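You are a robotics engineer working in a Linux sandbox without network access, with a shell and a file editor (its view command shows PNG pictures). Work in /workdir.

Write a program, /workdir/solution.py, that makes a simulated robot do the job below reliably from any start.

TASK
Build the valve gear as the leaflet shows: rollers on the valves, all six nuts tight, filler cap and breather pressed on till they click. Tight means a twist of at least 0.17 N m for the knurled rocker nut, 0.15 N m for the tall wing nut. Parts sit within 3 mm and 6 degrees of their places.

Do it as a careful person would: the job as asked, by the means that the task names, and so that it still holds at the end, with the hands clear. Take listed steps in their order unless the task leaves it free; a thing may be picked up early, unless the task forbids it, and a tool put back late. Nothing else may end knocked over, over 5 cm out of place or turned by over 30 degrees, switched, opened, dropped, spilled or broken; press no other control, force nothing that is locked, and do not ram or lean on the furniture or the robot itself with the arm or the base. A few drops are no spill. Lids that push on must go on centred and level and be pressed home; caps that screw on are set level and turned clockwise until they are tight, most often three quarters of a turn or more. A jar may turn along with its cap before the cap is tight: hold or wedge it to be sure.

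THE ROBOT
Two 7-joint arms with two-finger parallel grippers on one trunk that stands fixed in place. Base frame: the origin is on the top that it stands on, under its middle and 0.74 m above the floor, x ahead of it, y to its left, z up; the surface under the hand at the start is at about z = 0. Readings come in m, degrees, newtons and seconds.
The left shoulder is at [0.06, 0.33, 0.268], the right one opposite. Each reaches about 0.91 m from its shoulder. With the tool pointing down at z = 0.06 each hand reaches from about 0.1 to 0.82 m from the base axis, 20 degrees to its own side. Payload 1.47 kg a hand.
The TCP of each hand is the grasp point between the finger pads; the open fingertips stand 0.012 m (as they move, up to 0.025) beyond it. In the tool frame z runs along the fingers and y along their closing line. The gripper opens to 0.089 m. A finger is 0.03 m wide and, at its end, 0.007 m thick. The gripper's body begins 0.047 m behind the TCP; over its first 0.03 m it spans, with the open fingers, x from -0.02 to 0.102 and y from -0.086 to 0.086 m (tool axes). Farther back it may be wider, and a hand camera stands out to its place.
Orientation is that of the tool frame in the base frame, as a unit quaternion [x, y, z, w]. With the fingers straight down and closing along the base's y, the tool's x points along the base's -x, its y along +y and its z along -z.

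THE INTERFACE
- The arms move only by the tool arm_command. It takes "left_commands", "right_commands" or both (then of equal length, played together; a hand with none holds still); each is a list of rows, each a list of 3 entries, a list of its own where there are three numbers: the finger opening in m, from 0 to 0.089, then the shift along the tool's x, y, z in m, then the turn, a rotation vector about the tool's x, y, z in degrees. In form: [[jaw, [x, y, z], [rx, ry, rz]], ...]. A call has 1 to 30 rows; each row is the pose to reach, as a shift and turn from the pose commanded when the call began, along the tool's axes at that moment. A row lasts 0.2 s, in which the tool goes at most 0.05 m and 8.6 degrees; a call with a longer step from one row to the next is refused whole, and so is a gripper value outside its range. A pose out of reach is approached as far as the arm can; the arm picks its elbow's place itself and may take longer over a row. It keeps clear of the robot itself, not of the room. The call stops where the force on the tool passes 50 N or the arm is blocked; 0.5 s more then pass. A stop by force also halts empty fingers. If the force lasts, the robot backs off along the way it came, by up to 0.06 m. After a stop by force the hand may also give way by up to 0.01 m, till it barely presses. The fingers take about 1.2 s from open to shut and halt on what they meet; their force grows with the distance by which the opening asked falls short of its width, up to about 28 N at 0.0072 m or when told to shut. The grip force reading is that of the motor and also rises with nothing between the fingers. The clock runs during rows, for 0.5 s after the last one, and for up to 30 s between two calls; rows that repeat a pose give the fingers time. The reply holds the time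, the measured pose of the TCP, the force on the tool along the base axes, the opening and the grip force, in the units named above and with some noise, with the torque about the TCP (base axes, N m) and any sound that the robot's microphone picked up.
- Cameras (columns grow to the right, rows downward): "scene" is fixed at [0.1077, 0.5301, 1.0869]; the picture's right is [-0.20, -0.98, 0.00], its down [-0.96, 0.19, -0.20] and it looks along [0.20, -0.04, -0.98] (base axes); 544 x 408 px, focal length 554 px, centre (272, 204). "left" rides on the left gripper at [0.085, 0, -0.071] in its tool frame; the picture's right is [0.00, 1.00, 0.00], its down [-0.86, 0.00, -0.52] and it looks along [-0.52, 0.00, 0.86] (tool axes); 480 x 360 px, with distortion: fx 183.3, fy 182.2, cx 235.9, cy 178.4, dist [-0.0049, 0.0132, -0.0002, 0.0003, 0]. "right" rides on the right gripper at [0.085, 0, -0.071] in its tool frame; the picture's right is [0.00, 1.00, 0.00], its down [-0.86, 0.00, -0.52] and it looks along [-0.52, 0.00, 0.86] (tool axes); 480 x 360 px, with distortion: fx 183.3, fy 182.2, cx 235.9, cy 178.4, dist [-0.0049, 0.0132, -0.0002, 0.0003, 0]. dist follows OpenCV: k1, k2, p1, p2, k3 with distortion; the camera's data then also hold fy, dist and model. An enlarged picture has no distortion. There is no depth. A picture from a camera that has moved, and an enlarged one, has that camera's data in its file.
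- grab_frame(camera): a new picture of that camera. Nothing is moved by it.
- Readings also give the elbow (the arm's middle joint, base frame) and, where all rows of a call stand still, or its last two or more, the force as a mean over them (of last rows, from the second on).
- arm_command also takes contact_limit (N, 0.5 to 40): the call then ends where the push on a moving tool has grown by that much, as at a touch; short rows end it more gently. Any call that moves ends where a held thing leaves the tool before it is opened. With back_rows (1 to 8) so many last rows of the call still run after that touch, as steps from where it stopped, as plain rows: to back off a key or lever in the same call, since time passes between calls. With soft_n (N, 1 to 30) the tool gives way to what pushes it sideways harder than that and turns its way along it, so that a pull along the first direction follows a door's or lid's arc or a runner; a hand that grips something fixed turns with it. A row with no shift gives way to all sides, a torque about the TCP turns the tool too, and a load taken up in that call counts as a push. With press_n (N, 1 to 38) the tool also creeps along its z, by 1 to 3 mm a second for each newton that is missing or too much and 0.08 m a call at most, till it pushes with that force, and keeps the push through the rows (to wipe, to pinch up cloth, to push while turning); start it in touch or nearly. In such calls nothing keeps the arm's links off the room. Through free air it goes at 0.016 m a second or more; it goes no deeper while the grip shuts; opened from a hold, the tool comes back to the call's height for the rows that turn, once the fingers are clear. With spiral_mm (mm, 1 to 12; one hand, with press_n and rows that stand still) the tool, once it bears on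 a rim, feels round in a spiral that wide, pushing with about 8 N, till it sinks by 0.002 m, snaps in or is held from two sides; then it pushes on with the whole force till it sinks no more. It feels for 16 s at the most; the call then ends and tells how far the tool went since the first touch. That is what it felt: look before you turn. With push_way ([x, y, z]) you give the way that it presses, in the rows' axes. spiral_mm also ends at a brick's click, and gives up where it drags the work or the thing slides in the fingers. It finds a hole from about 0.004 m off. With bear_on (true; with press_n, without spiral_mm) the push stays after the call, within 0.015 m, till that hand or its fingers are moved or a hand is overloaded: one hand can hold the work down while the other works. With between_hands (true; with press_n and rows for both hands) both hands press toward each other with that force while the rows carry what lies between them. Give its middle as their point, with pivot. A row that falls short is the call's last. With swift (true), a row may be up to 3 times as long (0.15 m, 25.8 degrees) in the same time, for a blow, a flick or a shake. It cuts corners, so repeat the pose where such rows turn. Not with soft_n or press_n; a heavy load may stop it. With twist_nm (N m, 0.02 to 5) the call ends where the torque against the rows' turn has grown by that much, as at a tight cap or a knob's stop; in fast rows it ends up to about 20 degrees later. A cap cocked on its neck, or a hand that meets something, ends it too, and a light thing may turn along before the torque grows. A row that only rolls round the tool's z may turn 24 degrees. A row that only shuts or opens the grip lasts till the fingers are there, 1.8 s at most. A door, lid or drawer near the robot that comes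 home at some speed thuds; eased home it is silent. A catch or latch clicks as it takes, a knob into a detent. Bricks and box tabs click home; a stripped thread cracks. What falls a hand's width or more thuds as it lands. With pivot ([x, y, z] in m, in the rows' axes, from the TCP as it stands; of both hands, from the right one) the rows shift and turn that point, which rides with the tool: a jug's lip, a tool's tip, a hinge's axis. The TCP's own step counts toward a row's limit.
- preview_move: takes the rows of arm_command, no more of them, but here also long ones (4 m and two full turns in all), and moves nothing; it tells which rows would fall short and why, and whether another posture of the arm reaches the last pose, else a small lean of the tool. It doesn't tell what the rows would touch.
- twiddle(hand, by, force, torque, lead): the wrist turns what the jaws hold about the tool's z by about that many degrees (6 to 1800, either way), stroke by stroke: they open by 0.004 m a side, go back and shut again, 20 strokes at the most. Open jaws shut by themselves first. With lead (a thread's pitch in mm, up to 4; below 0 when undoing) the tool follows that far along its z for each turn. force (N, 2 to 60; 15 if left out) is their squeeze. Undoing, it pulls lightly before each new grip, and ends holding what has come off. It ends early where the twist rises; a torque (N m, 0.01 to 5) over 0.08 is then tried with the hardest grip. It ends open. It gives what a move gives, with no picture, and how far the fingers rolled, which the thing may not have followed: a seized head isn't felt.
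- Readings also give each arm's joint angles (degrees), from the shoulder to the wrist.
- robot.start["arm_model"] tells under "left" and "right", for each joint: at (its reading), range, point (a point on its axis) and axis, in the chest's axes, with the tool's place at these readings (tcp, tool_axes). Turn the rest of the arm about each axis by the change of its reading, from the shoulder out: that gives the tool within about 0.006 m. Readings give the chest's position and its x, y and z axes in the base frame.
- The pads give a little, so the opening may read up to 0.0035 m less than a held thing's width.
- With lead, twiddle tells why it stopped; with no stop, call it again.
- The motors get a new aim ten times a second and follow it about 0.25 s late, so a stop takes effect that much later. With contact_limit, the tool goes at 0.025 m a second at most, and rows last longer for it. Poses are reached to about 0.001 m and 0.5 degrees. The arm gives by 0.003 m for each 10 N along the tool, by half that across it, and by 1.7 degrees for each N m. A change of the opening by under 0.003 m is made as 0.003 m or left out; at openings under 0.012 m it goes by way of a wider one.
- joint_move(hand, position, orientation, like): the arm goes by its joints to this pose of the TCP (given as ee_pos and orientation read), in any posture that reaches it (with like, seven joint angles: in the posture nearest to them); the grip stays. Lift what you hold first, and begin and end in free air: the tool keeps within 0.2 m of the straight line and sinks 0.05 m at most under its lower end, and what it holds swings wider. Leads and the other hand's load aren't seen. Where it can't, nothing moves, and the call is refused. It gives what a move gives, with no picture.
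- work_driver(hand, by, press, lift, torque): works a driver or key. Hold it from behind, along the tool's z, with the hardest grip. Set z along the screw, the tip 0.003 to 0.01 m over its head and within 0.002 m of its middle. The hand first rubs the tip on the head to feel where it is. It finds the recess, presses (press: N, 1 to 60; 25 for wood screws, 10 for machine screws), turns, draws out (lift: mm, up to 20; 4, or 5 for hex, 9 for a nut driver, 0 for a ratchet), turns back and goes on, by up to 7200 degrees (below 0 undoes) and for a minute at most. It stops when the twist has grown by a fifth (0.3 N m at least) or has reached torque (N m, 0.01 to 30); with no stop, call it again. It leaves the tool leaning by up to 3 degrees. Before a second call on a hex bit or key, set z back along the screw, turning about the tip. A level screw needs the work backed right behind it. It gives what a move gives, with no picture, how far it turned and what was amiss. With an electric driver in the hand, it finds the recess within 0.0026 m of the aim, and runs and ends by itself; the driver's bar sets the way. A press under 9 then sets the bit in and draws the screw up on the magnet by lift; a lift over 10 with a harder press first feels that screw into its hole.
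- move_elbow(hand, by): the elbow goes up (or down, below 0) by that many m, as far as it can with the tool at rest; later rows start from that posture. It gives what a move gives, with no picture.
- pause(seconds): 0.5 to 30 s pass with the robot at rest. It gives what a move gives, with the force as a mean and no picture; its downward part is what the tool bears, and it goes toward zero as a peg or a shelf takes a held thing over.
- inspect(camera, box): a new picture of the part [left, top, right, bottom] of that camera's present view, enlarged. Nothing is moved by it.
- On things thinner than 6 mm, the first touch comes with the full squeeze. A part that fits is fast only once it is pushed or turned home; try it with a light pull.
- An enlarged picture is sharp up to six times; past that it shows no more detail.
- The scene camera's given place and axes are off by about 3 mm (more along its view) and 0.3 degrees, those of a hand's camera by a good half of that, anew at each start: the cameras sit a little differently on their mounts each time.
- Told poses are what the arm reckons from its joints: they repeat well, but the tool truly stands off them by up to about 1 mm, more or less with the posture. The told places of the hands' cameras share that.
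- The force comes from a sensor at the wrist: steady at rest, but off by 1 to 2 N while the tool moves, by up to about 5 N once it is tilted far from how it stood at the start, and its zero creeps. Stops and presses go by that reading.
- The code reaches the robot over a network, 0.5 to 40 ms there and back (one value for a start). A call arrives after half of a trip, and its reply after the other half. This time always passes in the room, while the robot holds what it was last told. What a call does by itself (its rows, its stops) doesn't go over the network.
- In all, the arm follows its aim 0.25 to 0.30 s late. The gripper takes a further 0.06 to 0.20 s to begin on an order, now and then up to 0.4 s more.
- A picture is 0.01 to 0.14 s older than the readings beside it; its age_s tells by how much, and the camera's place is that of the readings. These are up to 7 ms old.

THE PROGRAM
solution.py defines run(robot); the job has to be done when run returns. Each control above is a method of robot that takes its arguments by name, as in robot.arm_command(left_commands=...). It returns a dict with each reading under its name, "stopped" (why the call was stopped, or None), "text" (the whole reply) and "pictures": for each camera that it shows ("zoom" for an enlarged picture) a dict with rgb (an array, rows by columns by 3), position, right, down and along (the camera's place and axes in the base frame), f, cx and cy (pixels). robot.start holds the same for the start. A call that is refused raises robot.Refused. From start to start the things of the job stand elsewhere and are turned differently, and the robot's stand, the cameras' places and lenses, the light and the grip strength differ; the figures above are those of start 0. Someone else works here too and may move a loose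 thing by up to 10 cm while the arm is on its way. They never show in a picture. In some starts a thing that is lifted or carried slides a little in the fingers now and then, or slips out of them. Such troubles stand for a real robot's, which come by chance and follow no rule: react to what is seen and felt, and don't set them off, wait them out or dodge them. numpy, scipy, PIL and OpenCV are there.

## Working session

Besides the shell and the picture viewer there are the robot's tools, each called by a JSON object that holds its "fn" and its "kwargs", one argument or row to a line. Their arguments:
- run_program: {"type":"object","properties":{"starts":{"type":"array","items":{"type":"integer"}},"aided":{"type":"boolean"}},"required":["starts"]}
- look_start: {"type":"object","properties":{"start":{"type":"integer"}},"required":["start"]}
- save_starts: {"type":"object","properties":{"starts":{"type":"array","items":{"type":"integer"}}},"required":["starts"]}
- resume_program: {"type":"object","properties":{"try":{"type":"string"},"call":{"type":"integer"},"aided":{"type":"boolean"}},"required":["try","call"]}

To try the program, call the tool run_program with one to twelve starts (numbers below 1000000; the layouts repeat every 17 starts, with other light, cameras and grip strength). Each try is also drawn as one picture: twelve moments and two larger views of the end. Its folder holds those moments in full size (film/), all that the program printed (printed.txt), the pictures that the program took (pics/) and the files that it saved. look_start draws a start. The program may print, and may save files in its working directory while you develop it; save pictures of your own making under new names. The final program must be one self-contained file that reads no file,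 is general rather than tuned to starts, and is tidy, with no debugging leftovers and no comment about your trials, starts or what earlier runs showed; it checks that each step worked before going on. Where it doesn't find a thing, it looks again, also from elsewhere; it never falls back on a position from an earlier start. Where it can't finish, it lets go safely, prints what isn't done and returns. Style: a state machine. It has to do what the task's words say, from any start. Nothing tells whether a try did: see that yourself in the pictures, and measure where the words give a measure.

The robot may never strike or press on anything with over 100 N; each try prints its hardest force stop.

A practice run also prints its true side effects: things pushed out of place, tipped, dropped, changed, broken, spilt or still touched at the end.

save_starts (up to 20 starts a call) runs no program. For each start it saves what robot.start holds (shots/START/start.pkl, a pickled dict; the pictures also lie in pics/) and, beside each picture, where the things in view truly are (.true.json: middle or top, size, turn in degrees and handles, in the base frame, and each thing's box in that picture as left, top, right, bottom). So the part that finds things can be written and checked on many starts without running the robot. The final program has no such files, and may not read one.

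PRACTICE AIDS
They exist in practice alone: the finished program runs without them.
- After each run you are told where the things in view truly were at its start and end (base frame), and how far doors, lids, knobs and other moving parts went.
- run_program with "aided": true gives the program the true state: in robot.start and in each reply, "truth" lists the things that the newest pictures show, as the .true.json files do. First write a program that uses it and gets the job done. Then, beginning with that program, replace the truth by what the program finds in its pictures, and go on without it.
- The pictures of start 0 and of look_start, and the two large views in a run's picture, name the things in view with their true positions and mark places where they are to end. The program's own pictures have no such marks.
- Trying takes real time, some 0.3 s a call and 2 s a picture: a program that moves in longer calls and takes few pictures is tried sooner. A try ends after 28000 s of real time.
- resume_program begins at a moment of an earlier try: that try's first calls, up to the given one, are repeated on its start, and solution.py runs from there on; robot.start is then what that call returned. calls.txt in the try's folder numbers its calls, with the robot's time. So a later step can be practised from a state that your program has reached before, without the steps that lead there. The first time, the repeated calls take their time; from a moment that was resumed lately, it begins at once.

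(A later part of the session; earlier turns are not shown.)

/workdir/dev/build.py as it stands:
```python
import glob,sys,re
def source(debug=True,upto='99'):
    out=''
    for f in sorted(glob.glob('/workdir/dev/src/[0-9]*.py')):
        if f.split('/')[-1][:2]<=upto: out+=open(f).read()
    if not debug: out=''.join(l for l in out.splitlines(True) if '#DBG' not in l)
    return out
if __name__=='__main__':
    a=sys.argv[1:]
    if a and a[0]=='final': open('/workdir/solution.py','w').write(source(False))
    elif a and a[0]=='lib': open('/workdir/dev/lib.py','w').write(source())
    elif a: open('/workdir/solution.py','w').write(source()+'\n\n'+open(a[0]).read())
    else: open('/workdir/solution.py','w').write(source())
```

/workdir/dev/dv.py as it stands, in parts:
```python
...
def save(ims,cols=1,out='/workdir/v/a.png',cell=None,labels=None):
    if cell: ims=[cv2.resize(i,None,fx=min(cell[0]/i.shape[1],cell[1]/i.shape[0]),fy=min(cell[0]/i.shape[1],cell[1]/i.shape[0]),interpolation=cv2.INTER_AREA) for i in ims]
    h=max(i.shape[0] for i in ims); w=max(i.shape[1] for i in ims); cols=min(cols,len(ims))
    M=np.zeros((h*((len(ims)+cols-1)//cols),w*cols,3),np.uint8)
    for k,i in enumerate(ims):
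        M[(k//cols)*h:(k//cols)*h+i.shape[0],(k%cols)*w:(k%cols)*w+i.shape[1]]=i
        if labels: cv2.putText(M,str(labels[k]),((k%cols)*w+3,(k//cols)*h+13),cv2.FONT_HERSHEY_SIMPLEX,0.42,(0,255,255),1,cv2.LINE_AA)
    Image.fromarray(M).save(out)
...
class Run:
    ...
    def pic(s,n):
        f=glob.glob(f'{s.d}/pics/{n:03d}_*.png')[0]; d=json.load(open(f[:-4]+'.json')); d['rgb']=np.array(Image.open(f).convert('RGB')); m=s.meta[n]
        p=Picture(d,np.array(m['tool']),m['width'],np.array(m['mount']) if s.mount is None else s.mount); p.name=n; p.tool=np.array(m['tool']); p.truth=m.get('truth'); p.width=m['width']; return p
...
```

View /workdir/start0/pics/000_scene.png

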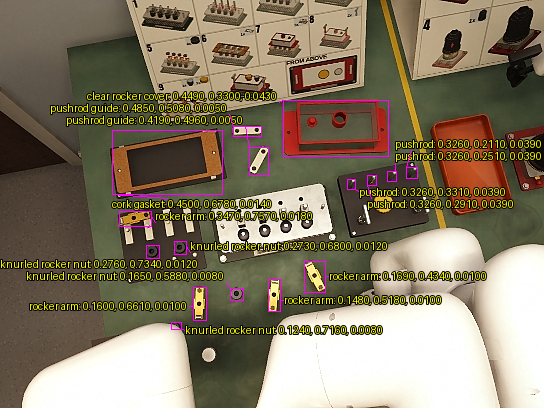

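```bash
cd /workdir; for d in runs/024_* runs/025_*; do echo "== $d"; awk '/^[0-9]+ cpu/{g=($3=="FIT"||$3=="PICK"||$3=="PLAN"||$3=="CHECK") && $5=="gasket"} g && /plan|lowered|head|TROUBLE|check/' $d/log.txt | cut -c1-190 | head -14; done 2>/dev/null | head -150
```

```text
== runs/024_start52
  plan move (462.7,617.9,36.3) yaw -84.2 tilt 7.4v G (42.9,0.0,23.8) yaw -90.0 tilt 0.0v w 0.008199999999999999 open 0.02 5.2
  plan move (186.7,633.8,35.4) yaw -59.7 tilt 4.9v G (42.9,-0.0,23.8) yaw -90.0 tilt 0.0v w 0.008199999999999999 open 0.02 5.2
  plan seat (112.6,689.0,25.6) yaw -29.9 tilt 0.2v G (42.9,0.0,25.3) yaw -90.0 tilt 0.0v w 0.008199999999999999 open 0.02 2.8
  head <(290.2,392.9,0.4) yaw -0.0 tilt 0.1 m54 e0.52 t0.39> [ 0.5 -0.2  0.3] error 0.5
  lowered 0 to 13.8 [ 0.2 -2.4  0.9] [0.07, -0.1, 0.03] None
  check [903] <(290.6,392.9,49.3) yaw -0.2 tilt 1.8 m922 e0.72 t0.97> [ 0.9 -0.2 -0.8] 1.8 [ 0.3 -1.  -0.1] yaw -180 tilt 0/0.1
== runs/024_start53
== runs/024_start55
== runs/024_start56
== runs/024_start57
  plan seat (407.7,577.4,35.8) yaw 90.0 tilt 1.4v G (-42.9,0.0,23.8) yaw 90.0 tilt 0.0v w 0.008199999999999999 open 0.02 1.3
  plan seat (68.4,629.5,25.6) yaw 29.7 tilt 0.2v G (42.9,0.0,25.3) yaw -90.0 tilt 0.0v w 0.008199999999999999 open 0.02 2.8
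  head <(289.7,393.3,0.4) yaw -0.0 tilt 0.1 m-77 e0.31 t0.39> [ 0.   0.6 -0. ] error 0.5
  lowered 0 to 14.0 [-0.5 -0.7  0.5] [0.02, -0.15, 0.03] None
  check [593] <(290.9,392.5,50.5) yaw -0.0 tilt 0.5 m979 e0.78 t0.97> [ 1.2 -0.   0.1] 0.5 [ 0.3 -0.6 -0.4] yaw -180 tilt 0/0.1
== runs/024_start59
== runs/024_start62
  plan seat (357.6,527.5,35.8) yaw -89.7 tilt 0.8v G (-42.9,0.0,23.8) yaw -90.0 tilt 0.0v w 0.008199999999999999 open 0.02 1.3
  head <(239.3,342.5,-0.1) yaw 0.4 tilt 0.1 m127 e0.42 t0.54> [-0.8 -0.2 -0.4] error 1.3
  lowered 0 to 16.8 [ 0.5  0.6 -0.2] [0.06, 0.08, -0.02] stopped in row 10 (left hand): the force on the tool changed by as much as was asked; the commanded pose now lies on the row's line, 
  head <(240.1,342.7,0.5) yaw 0.3 tilt 0.0 m125 e0.47 t0.48> [0.  0.  0.3] error 0.6
  lowered 1 to 14.6 [0.9 0.6 0.3] [0.01, 0.12, -0.01] stopped in row 11 (left hand): the force on the tool changed by as much as was asked; the commanded pose now lies on the row's line, as 
  check [559] <(240.6,343.7,50.2) yaw -179.8 tilt 1.5 m825 e0.64 t0.93> [ 0.5  1.  -0.1] 1.5 [-0.1  0.3 -0.3] yaw -0 tilt 0/0.1
== runs/024_start63
  plan seat (406.4,277.9,35.2) yaw -89.9 tilt 0.5v G (-42.9,0.0,23.8) yaw -90.0 tilt 0.0v w 0.008199999999999999 open 0.02 1.3
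  head <(289.9,92.3,0.2) yaw 0.2 tilt 0.1 m-85 e0.41 t0.35> [ 0.5 -0.1  0. ] error 1.1
  lowered 0 to 13.0 [0.1 0.4 0. ] [-0.07, 0.01, 0.01] None
  check [565] <(291.1,92.9,50.4) yaw -179.9 tilt 0.2 m906 e0.71 t0.97> [1.6 0.4 0.3] 0.3 [ 1.5  0.5 -0.1] yaw -0 tilt 0/0.1
== runs/024_start64
  plan seat (398.8,651.5,35.7) yaw -87.0 tilt 0.3v G (-42.9,0.0,23.8) yaw -90.0 tilt 0.0v w 0.008199999999999999 open 0.02 1.3
  head <(287.8,492.4,-0.9) yaw 0.2 tilt 0.3 m18 e0.43 t0.42> [-1.6 -0.3 -1.2] error 0.8
  lowered 0 to 15.1 [2.5 0.8 4. ] [0.03, 0.07, -0.05] None
  head <(289.6,492.7,0.3) yaw 0.1 tilt 0.1 m21 e0.45 t0.40> [0.2 0.1 0.1] error 1.1
  lowered 1 to 13.5 [ 0.2 -0.6  0.1] [0.08, -0.02, -0.02] None
  check [524] <(290.5,492.6,50.0) yaw -179.8 tilt 1.3 m924 e0.72 t0.97> [ 1.1 -0.1 -0.2] 1.3 [ 0.6  0.3 -0.2] yaw -0 tilt 0/0.1
== runs/024_start65
  plan seat (406.4,677.4,35.8) yaw -90.0 tilt 0.2v G (-42.9,0.0,23.8) yaw -90.0 tilt 0.0v w 0.008199999999999999 open 0.02 1.3
  head <(289.1,492.2,-0.3) yaw 0.2 tilt 0.2 m91 e0.50 t0.46> [-0.6  0.2 -0.4] error 1.1
  lowered 0 to 14.6 [0.6 1.5 4.3] [-0.11, -0.09, -0.07] None
  check [490] <(290.7,492.2,50.9) yaw 180.0 tilt 0.3 m968 e0.75 t0.97> [0.9 0.2 0.8] 0.4 [ 0.2  0.9 -0.1] yaw 0 tilt 0/0.1
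== runs/024_start66
== runs/024_start67
== runs/025_start68
  plan seat (491.9,677.5,33.9) yaw -90.0 tilt 0.5v G (42.9,0.0,23.8) yaw -90.0 tilt 0.0v w 0.008199999999999999 open 0.02 1.3
TROUBLE FIT dropped on purpose
  plan seat (419.5,676.1,39.5) yaw -89.3 tilt 3.6v G (-42.9,0.0,23.8) yaw -90.0 tilt 0.0v w 0.008199999999999999 open 0.02 1.3
  head <(288.4,492.0,-0.9) yaw 0.1 tilt 0.3 m15 e0.36 t0.46> [-0.5 -0.7 -0.9] error 0.6
  lowered 0 to 13.6 [ 0.9  2.  -0.1] [-0.08, -0.2, -0.01] None
  check [562] <(290.3,493.2,50.1) yaw 179.9 tilt 0.3 m923 e0.74 t0.94> [1.3 0.5 0.1] [ 1.   0.3 -0. ] yaw 0 tilt 0/0.1
== runs/025_start69
  plan seat (463.3,617.5,36.6) yaw -84.1 tilt 7.3v G (42.9,0.0,23.8) yaw -90.0 tilt 0.0v w 0.008199999999999999 open 0.02 1.4
TROUBLE FIT dropped on purpose
  plan seat (409.4,544.8,36.0) yaw -71.8 tilt 0.5v G (-42.9,0.0,23.8) yaw -90.0 tilt 0.0v w 0.008199999999999999 open 0.02 1.3
  head <(289.5,391.5,-0.3) yaw 0.0 tilt 0.2 m24 e0.52 t0.40> [-0.6 -0.6 -0.3] error 1.0
  lowered 0 to 15.2 [-0.6  1.   0.5] [-0.02, -0.13, 0.01] stopped in row 11 (left hand): the force on the tool changed by as much as was asked; the commanded pose now lies on the row's line,
  head <(289.6,391.6,-0.3) yaw 0.1 tilt 0.2 m17 e0.51 t0.40> [-0.6 -0.5 -0.4] error 0.9
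  lowered 1 to 14.9 [-0.5  1.2 -0.2] [-0.06, -0.16, 0.02] stopped in row 11 (left hand): the force on the tool changed by as much as was asked; the commanded pose now lies on the row's line,
  check [742] <(291.3,392.2,52.1) yaw -179.1 tilt 0.6 m803 e0.65 t0.90> [1.2 0.1 2.1] [ 0.9  0.8 13.9] yaw 1 tilt 7/0.1
== runs/025_start70
== runs/025_start71
== runs/025_start72
  plan seat (432.3,571.3,35.8) yaw -100.4 tilt 5.1v G (-42.9,-4.0,23.8) yaw 90.0 tilt 0.0v w 0.008199999999999999 open 0.02 1.9
  head <(240.3,442.2,0.1) yaw 0.1 tilt 0.0 m-54 e0.45 t0.36> [-0.1  0.3  0. ] error 0.7
  lowered 0 to 29.3 [ 0.3 -1.1  0.2] [0.16, 0.11, 0.04] stopped in row 4 (left hand): the force on the tool changed by as much as was asked; the commanded pose now lies on the row's line, as
  head <(240.4,442.2,0.2) yaw 0.2 tilt 0.1 m77 e0.52 t0.43> [0.  0.2 0.1] error 0.9
  lowered 1 to 28.4 [ 1.4 -3.3  0.3] [0.15, 0.04, 0.05] stopped in row 5 (left hand): the force on the tool changed by as much as was asked; the commanded pose now lies on the row's line, as
TROUBLE FIT the gasket does not go home
  head <(240.3,442.1,0.1) yaw 0.3 tilt 0.1 m98 e0.53 t0.43> [-0.   0.2 -0. ] error 0.2
  lowered 0 to 26.3 [-0.2 -1.2  0.5] [0.19, 0.02, 0.03] stopped in row 5 (left hand): the force on the tool changed by as much as was asked; the commanded pose now lies on the row's line, as
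  head <(240.2,442.3,0.2) yaw 0.3 tilt 0.1 m72 e0.52 t0.42> [-0.1  0.4  0.1] error 0.4
  lowered 1 to 29.2 [ 0.  -0.9  0.3] [0.14, 0.05, 0.04] stopped in row 4 (left hand): the force on the tool changed by as much as was asked; the commanded pose now lies on the row's line, as
TROUBLE FIT the gasket does not go home
  plan seat (50.6,603.9,25.6) yaw -0.1 tilt 0.1v G (42.9,-0.0,25.4) yaw -90.0 tilt 0.0v w 0.008199999999999999 open 0.02 3.0
  head <(239.7,442.4,-0.2) yaw 0.2 tilt 0.1 m5 e0.42 t0.42> [-0.7  0.5 -0.3] error 1.6
  lowered 0 to 13.4 [ 0.3 -0.4 -0.3] [0.15, 0.06, 0.03] None
== runs/025_start73
== runs/025_start75
== runs/025_start76
  plan seat (407.4,477.2,35.1) yaw -90.0 tilt 0.3v G (-42.9,0.0,23.8) yaw -90.0 tilt 0.0v w 0.008199999999999999 open 0.02 1.3
  head <(290.1,292.4,-0.2) yaw 0.1 tilt 0.0 m25 e0.47 t0.41> [-0.3  0.1 -0.3] error 0.8
  lowered 0 to 14.4 [1.1 3.6 3.2] [0.0, 0.12, -0.03] None
  check [726] <(291.0,292.8,50.3) yaw -179.9 tilt 0.2 m958 e0.76 t0.96> [0.6 0.5 0.2] [-0.4  0.7 -0.1] yaw -0 tilt 0/0.0
== runs/025_start77
  plan seat (356.5,728.3,35.8) yaw -89.9 tilt 0.9v G (42.9,0.0,23.8) yaw 90.0 tilt 0.0v w 0.008199999999999999 open 0.02 1.4
TROUBLE FIT the arm fell short by 0.000 m: stopped (left hand): the held thing left the tool; the commanded pose is now the measured one
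  plan move (286.4,538.9,89.2) yaw 85.1 tilt 6.5v G (-42.9,-4.4,25.2) yaw -90.0 tilt 11.3v w 0.008199999999999999 open 0.012 7.0
TROUBLE PICK the gasket is no longer where it was
  plan seat (287.4,541.4,88.0) yaw 85.8 tilt 6.0v G (-42.9,-4.0,24.0) yaw -90.0 tilt 0.0v w 0.008199999999999999 open 0.012 2.8
TROUBLE PICK the gasket does not show in the fingers
TROUBLE FIT the gasket does not show in the fingers
  plan seat (36.0,625.4,25.6) yaw 90.0 tilt 0.2v G (42.9,-0.0,25.2) yaw -90.0 tilt 0.0v w 0.008199999999999999 open 0.02 2.7
  head <(239.7,542.8,0.2) yaw 0.0 tilt 0.1 m-37 e0.47 t0.33> [ 0.1 -0.3  0.1] error 0.2
  lowered 0 to 13.4 [ 1.6 -0.7  0. ] [0.13, 0.22, 0.0] None
  check [952] <(240.0,542.9,48.7) yaw -0.2 tilt 1.5 m914 e0.70 t0.97> [ 0.3 -0.2 -1.4] [ 0.4 -1.  -0.1] yaw -0 tilt 0/0.1
== runs/025_start78
  plan seat (407.3,678.1,36.3) yaw -90.0 tilt 0.9v G (-42.9,-0.0,23.8) yaw -90.0 tilt 0.0v w 0.008199999999999999 open 0.02 1.3
TROUBLE FIT the arm fell short by 0.309 m: stopped (left hand): the held thing left the tool; the commanded pose is now the measured one
  plan seat (402.3,651.2,35.3) yaw 104.6 tilt 3.4v G (-42.9,-0.0,23.8) yaw 90.0 tilt 0.0v w 0.008199999999999999 open 0.02 1.4
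  head <(290.3,492.2,-0.3) yaw -0.2 tilt 0.1 m12 e0.41 t0.42> [ 0.3 -0.4 -0.4] error 1.1
  lowered 0 to 13.6 [ 0.1 -1.   0.9] [0.13, 0.04, 0.1] None
  check [1337] <(291.2,491.9,49.4) yaw -179.9 tilt 0.2 m973 e0.77 t0.97> [ 1.2 -0.7 -0.7] 
== runs/025_start81
  plan seat (398.2,651.3,35.3) yaw -87.0 tilt 0.2v G (-42.9,0.0,23.8) yaw -90.0 tilt 0.0v w 0.008199999999999999 open 0.02 1.3
  head <(288.9,491.5,-0.1) yaw 0.1 tilt 0.3 m8 e0.43 t0.43> [-0.4 -0.3 -0.2] error 0.8
  lowered 0 to 21.0 [0.3 1.4 0. ] [-0.16, -0.1, -0.03] stopped in row 8 (left hand): the force on the tool changed by as much as was asked; the commanded pose now lies on the row's line, as 
  head <(288.9,491.8,0.0) yaw 0.1 tilt 0.2 m88 e0.48 t0.44> [-0.4 -0.  -0. ] error 1.2
  lowered 1 to 20.2 [0.5 1.4 0.2] [-0.13, -0.11, -0.05] stopped in row 8 (left hand): the force on the tool changed by as much as was asked; the commanded pose now lies on the row's line, as
TROUBLE FIT the gasket does not go home
  head <(289.6,491.9,0.4) yaw 0.1 tilt 0.2 m94 e0.49 t0.44> [0.2 0.1 0.4] error 0.6
  lowered 0 to 18.6 [0.1 2.2 0.1] [-0.23, -0.07, -0.03] stopped in row 9 (left hand): the force on the tool changed by as much as was asked; the commanded pose now lies on the row's line, as
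  head <(289.3,492.3,0.3) yaw 0.1 tilt 0.2 m138 e0.52 t0.46> [-0.   0.5  0.2] error 1.1
  lowered 1 to 19.1 [-0.1  1.9 -0.1] [-0.23, -0.09, 0.01] stopped in row 9 (left hand): the force on the tool changed by as much as was asked; the commanded pose now lies on the row's line, 
TROUBLE FIT the gasket does not go home
  plan seat (99.4,734.4,25.6) yaw 179.7 tilt 0.3v G (42.9,0.0,25.1) yaw 90.0 tilt 0.0v w 0.008199999999999999 open 0.02 2.5
  head <(289.5,491.9,0.3) yaw 0.1 tilt 0.2 m88 e0.49 t0.44> [0.2 0.1 0.3] error 0.9
  lowered 0 to 14.0 [-0.3  1.6  2.1] [-0.15, -0.06, 0.01] None
== runs/025_start84
```

```bash
cd /workdir; grep -n -A40 "check \[742\]" runs/025_start69/log.txt | cut -c1-200; cat /tmp/tk.py; python3 /tmp/tk.py 025_start69 gasket | tail -8
```

```text
529:  check [742] <(291.3,392.2,52.1) yaw -179.1 tilt 0.6 m803 e0.65 t0.90> [1.2 0.1 2.1] [ 0.9  0.8 13.9] yaw 1 tilt 7/0.1
530-1970 cpu229 CHOOSE 5 
531-1970 cpu229 MEASURE 5 cover
532-  examined cover [744, 746] <(448.0,199.0,0.4) yaw 2.6 tilt 0.3 m2964 e0.71 t0.92> from (447.4,197.3,3.7) yaw 2.8 tilt 4.1
533-  examined breather [748, 750] <(354.8,299.8,-0.7) yaw 6.9 tilt 0.2 m392 e0.83 t0.99> from (355.5,297.8,4.0) yaw 0.7 tilt 0.3
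534-1986 cpu234 PLAN 5 cover
535-  plan seat (448.5,199.1,93.2) yaw 62.6 tilt 0.3v G (0.0,0.0,92.8) yaw 60.0 tilt 0.0v w 0.027600000000000003 open 0.04 0.1
536-1986 cpu237 PICK 5 cover
537-  pre-grasp 753 <(447.9,199.7,0.2) yaw 2.9 tilt 0.2 m1213 e0.66 t0.92> [-0.2  0.8 -0.3]
538-  gripped 0.028 [-2.1  0.6  3.2] [0.  0.2 0.1]
539-  true [ 0.2 -0.2  1. ] yaw 0 tilt 0/0.2
540-  hold 760 <(447.8,199.9,54.9) yaw 2.8 tilt 0.2 m1013 e0.63 t0.95> [-0.1  0.2 -0.1] [-0.3  0.1  0.1] <(447.9,199.6,54.7) yaw 2.7 tilt 0.3 m1127 e0.65 t0.96> [-0.3  0.4  0.1] [-0.3  0.5  0.2]
541-2004 cpu237 FIT 5 cover
542-DROP lift cover (447.9,199.6,54.7) yaw 2.7 tilt 0.3
543-TROUBLE FIT dropped on purpose
544-2006 cpu237 RECOVER 5 cover
545-  holding 0.0  (448.1,200.3,147.7) yaw 63.1 tilt 0.3v
546-2011 cpu237 IDENTIFY 5 
547-known: r cap [257, 183, 29] 1.63; ather [355, 300, 16] 1.65; cover [448, 200, 42] 1.00;
548-  examined cover [765, 767] <(449.1,201.3,0.5) yaw 2.3 tilt 0.0 m2535 e0.64 t0.87> from (447.9,199.7,0.2) yaw 2.9 tilt 0.2
549-2016 cpu241 IDENTIFY 5 
550-known: r cap [257, 183, 29] 1.63; ather [355, 300, 16] 1.65; cover [449, 201, 43] 1.59;
551-2016 cpu241 CHOOSE 5 
552-2016 cpu241 MEASURE 5 cover
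553-2016 cpu241 PLAN 5 cover
554-  plan seat (449.1,201.2,93.3) yaw 32.3 tilt 0.0v G (0.0,0.0,92.8) yaw 30.0 tilt 0.0v w 0.027600000000000003 open 0.04 0.1
555-2016 cpu244 PICK 5 cover
556-  pre-grasp 770 <(449.1,202.2,0.1) yaw 2.6 tilt 0.0 m1269 e0.63 t0.91> [ 0.   1.  -0.4]
557-  gripped 0.028 [-1.3  0.1  0.2] [ 0.1 -0.2  0.1]
558-  true [ 0.  -0.4  0.5] yaw -1 tilt 0/0.1
559-  hold 777 <(448.7,202.1,55.4) yaw 2.5 tilt 0.1 m1093 e0.56 t0.89> [-0.4 -0.  -0.1] [0.  0.  0.1] <(448.8,202.3,55.7) yaw 2.3 tilt 0.0 m1080 e0.56 t0.88> [-0.2 -0.  -0.3] [0.1 0.  0.3]
560-2038 cpu245 FIT 5 cover
561-  true [ 0.  -0.1  1.1] yaw -0 tilt 0/0.5
562-  hold 782 <(290.3,391.6,80.5) yaw 0.2 tilt 0.5 m1041 e0.62 t0.81> [-0.   0.2  0.2] [-0.1 -0.   0.1] <(290.3,391.5,80.4) yaw 0.1 tilt 0.5 m1053 e0.62 t0.81> [-0.1  0.3  0.3] [-0.   0.1  0.1]
563-  head <(290.2,392.4,0.1) yaw 0.2 tilt 0.1 m120 e0.42 t0.47> [0.  0.3 0.1] error 0.9
564-  lowered 0 to 24.2 [-0.1  0.9 -0.7] [-0.01, -0.24, -0.04] stopped in row 5 (left hand): the force on the tool changed by as much as was asked; the commanded pose now lies on the row's line, as fa
565-  spiral_mm to 12.8 stopped in row 5 (left hand): it sank and bears again, or is held from two sides; the commanded pose is now the measured one [-0.4  1.  -1.1]
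566-  turns to 5.0 None [-3.3 -4.5  1.9]
567-  true [-2.3 -1.   1.2] yaw -1 tilt 2/0.2
568-  hold 789 <(288.8,393.1,79.7) yaw -0.1 tilt 0.1 m562 e0.37 t0.76> [-1.9 -0.  -0.1] [ 0.1 -0.2 -0.1] <(286.5,391.4,80.5) yaw -1.3 tilt 1.8 m1018 e0.63 t0.79> [-4.6  0.2 -0.8] [-0.1 -1.9  1.1]
569-  head <(291.0,392.2,0.2) yaw 0.2 tilt 0.1 m139 e0.45 t0.48> [0.9 0.1 0.1] error 7.1
import sys, ast
d, name = sys.argv[1], sys.argv[2]
last = None
for l in open(f'/workdir/runs/{d}/pictures.txt'):
    m = eval(l)
    for t in m['truth'] or []:
        if name in t['name']:
            c = tuple(round(v*1000) for v in t['centre'])
            seen = globals().setdefault('S', [])
            if m['width'] > 0.026 or True:
                if not any(max(abs(a-b) for a,b in zip(c,s)) < 4 for s in seen):
                    seen.append(c); print(m['n'], m['t'], t['name'], c, t.get('yaw'), t.get('tilt'))
8 13.0 cork gasket (424, 613, 10) -84.0 7
705 1905.7 cork gasket (424, 613, 65) -84.0 7
711 1917.2 cork gasket (451, 558, 14) -72.0 0
725 1941.5 cork gasket (450, 558, 70) -72.0 0
732 1954.7 cork gasket (290, 393, 83) 90.0 0
742 1970.3 cork gasket (291, 393, 66) 91.0 7
789 2068.8 cork gasket (290, 392, 52) 90.0 0
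```

```bash
cd /workdir; cat > /tmp/a.py <<'E'
from dv import *
r=Run('025_start69'); 
ims=[]
for n in (738,740,742,744,782):
    try: p=r.pic(n); ims.append(p.rgb)
    except Exception as e: print(n,e)
print([n for n in r.meta if 730<n<750])
save(ims,2,cell=(640,480))
E
./py /tmp/a.py; grep -n "^19[567]" runs/025_start69/trace.txt | cut -c1-200
```

```text
738 list index out of range
740 list index out of range
[732, 737, 742, 744, 746, 748]
74:195.7 315 l n7  (232.2,166.4,143.2) yaw -4.0 tilt 27.6v w0.0395 F[-0.2, -0.3, 0.2] T[0.03, -0.02, 0.02] q[67, -45, 0, 171, -32, 60, 84] 
458:1950.7 3019 l n2  (333.3,393.1,157.1) yaw 90.0 tilt 0.6v w0.008 F[-0.6, 0.7, -0.2] T[-0.09, -0.12, -0.01] q[-14, -34, 1, 160, 0, 54, 77] stops so far: 1
459:1954.7 3023 l n16 {'contact_limit': 4} (333.1,392.6,103.5) yaw 90.0 tilt 0.6v w0.008 F[-0.8, 0.5, -0.3] T[-0.05, -0.15, 0.0] q[-14, -26, 1, 165, 0, 41, 77] stops so far: 1
460:1956.5 3025 l n2  (332.6,391.7,102.4) yaw 90.0 tilt 0.6v w0.008 F[-0.8, 0.4, -0.1] T[-0.04, -0.16, 0.0] q[-14, -26, 1, 165, 0, 41, 77] stops so far: 1
461:1959.5 3029 l n11 {'contact_limit': 6} (333.3,393.0,88.2) yaw 90.0 tilt 0.5v w0.008 F[-0.6, 1.0, 0.5] T[-0.02, -0.13, 0.01] q[-14, -23, 1, 166, 0, 37, 77] stops so far: 1 | stopped in row 11 (left
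462:1961.1 3031 l n4  (333.1,392.9,104.8) yaw 90.0 tilt 0.6v w0.008 F[-0.8, 0.1, -0.3] T[-0.01, -0.15, 0.0] q[-14, -27, 1, 165, 0, 42, 77] stops so far: 1
463:1962.2 3032 l n2  (333.0,392.9,104.6) yaw 90.0 tilt 0.6v w0.008 F[-0.8, 0.3, -0.3] T[-0.03, -0.15, -0.01] q[-14, -27, 1, 165, 0, 42, 77] stops so far: 1
464:1964.0 3035 l n2  (332.3,392.2,102.9) yaw 90.0 tilt 0.6v w0.008 F[-0.9, 0.3, -0.1] T[-0.02, -0.16, 0.0] q[-14, -27, 1, 165, 0, 41, 77] stops so far: 1
465:1966.9 3038 l n11 {'contact_limit': 6} (332.6,393.1,87.8) yaw 90.0 tilt 0.5v w0.008 F[-0.5, 1.2, -0.2] T[-0.06, -0.16, 0.02] q[-14, -24, 1, 166, 0, 37, 77] stops so far: 1 | stopped in row 11 (lef
466:1968.3 3040 l n2  (334.3,393.2,88.1) yaw 89.8 tilt 0.7v w0.0112 F[3.2, 0.4, -1.6] T[-0.06, -0.17, -0.04] q[-14, -23, 1, 166, 0, 37, 77] stops so far: 1
467:1970.3 3042 l n6  (332.2,392.6,137.8) yaw 90.0 tilt 0.5v w0.0119 F[-0.9, 0.4, -0.1] T[-0.03, -0.15, 0.0] q[-14, -32, 1, 162, 1, 50, 77] stops so far: 1
468:1973.4 3045 l n9  (449.9,201.8,286.1) yaw 89.9 tilt 5.8v w0.0399 F[-1.0, 0.3, 0.1] T[-0.03, -0.17, 0.01] q[-4, -15, 17, 123, 11, 71, 99] stops so far: 1
469:1976.0 3047 l n7  (401.6,78.8,250.4) yaw 94.2 tilt 27.7v w0.0399 F[-0.6, -0.2, 0.1] T[0.04, -0.08, -0.03] q[1, -3, 47, 118, -24, 77, 148] stops so far: 1
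```

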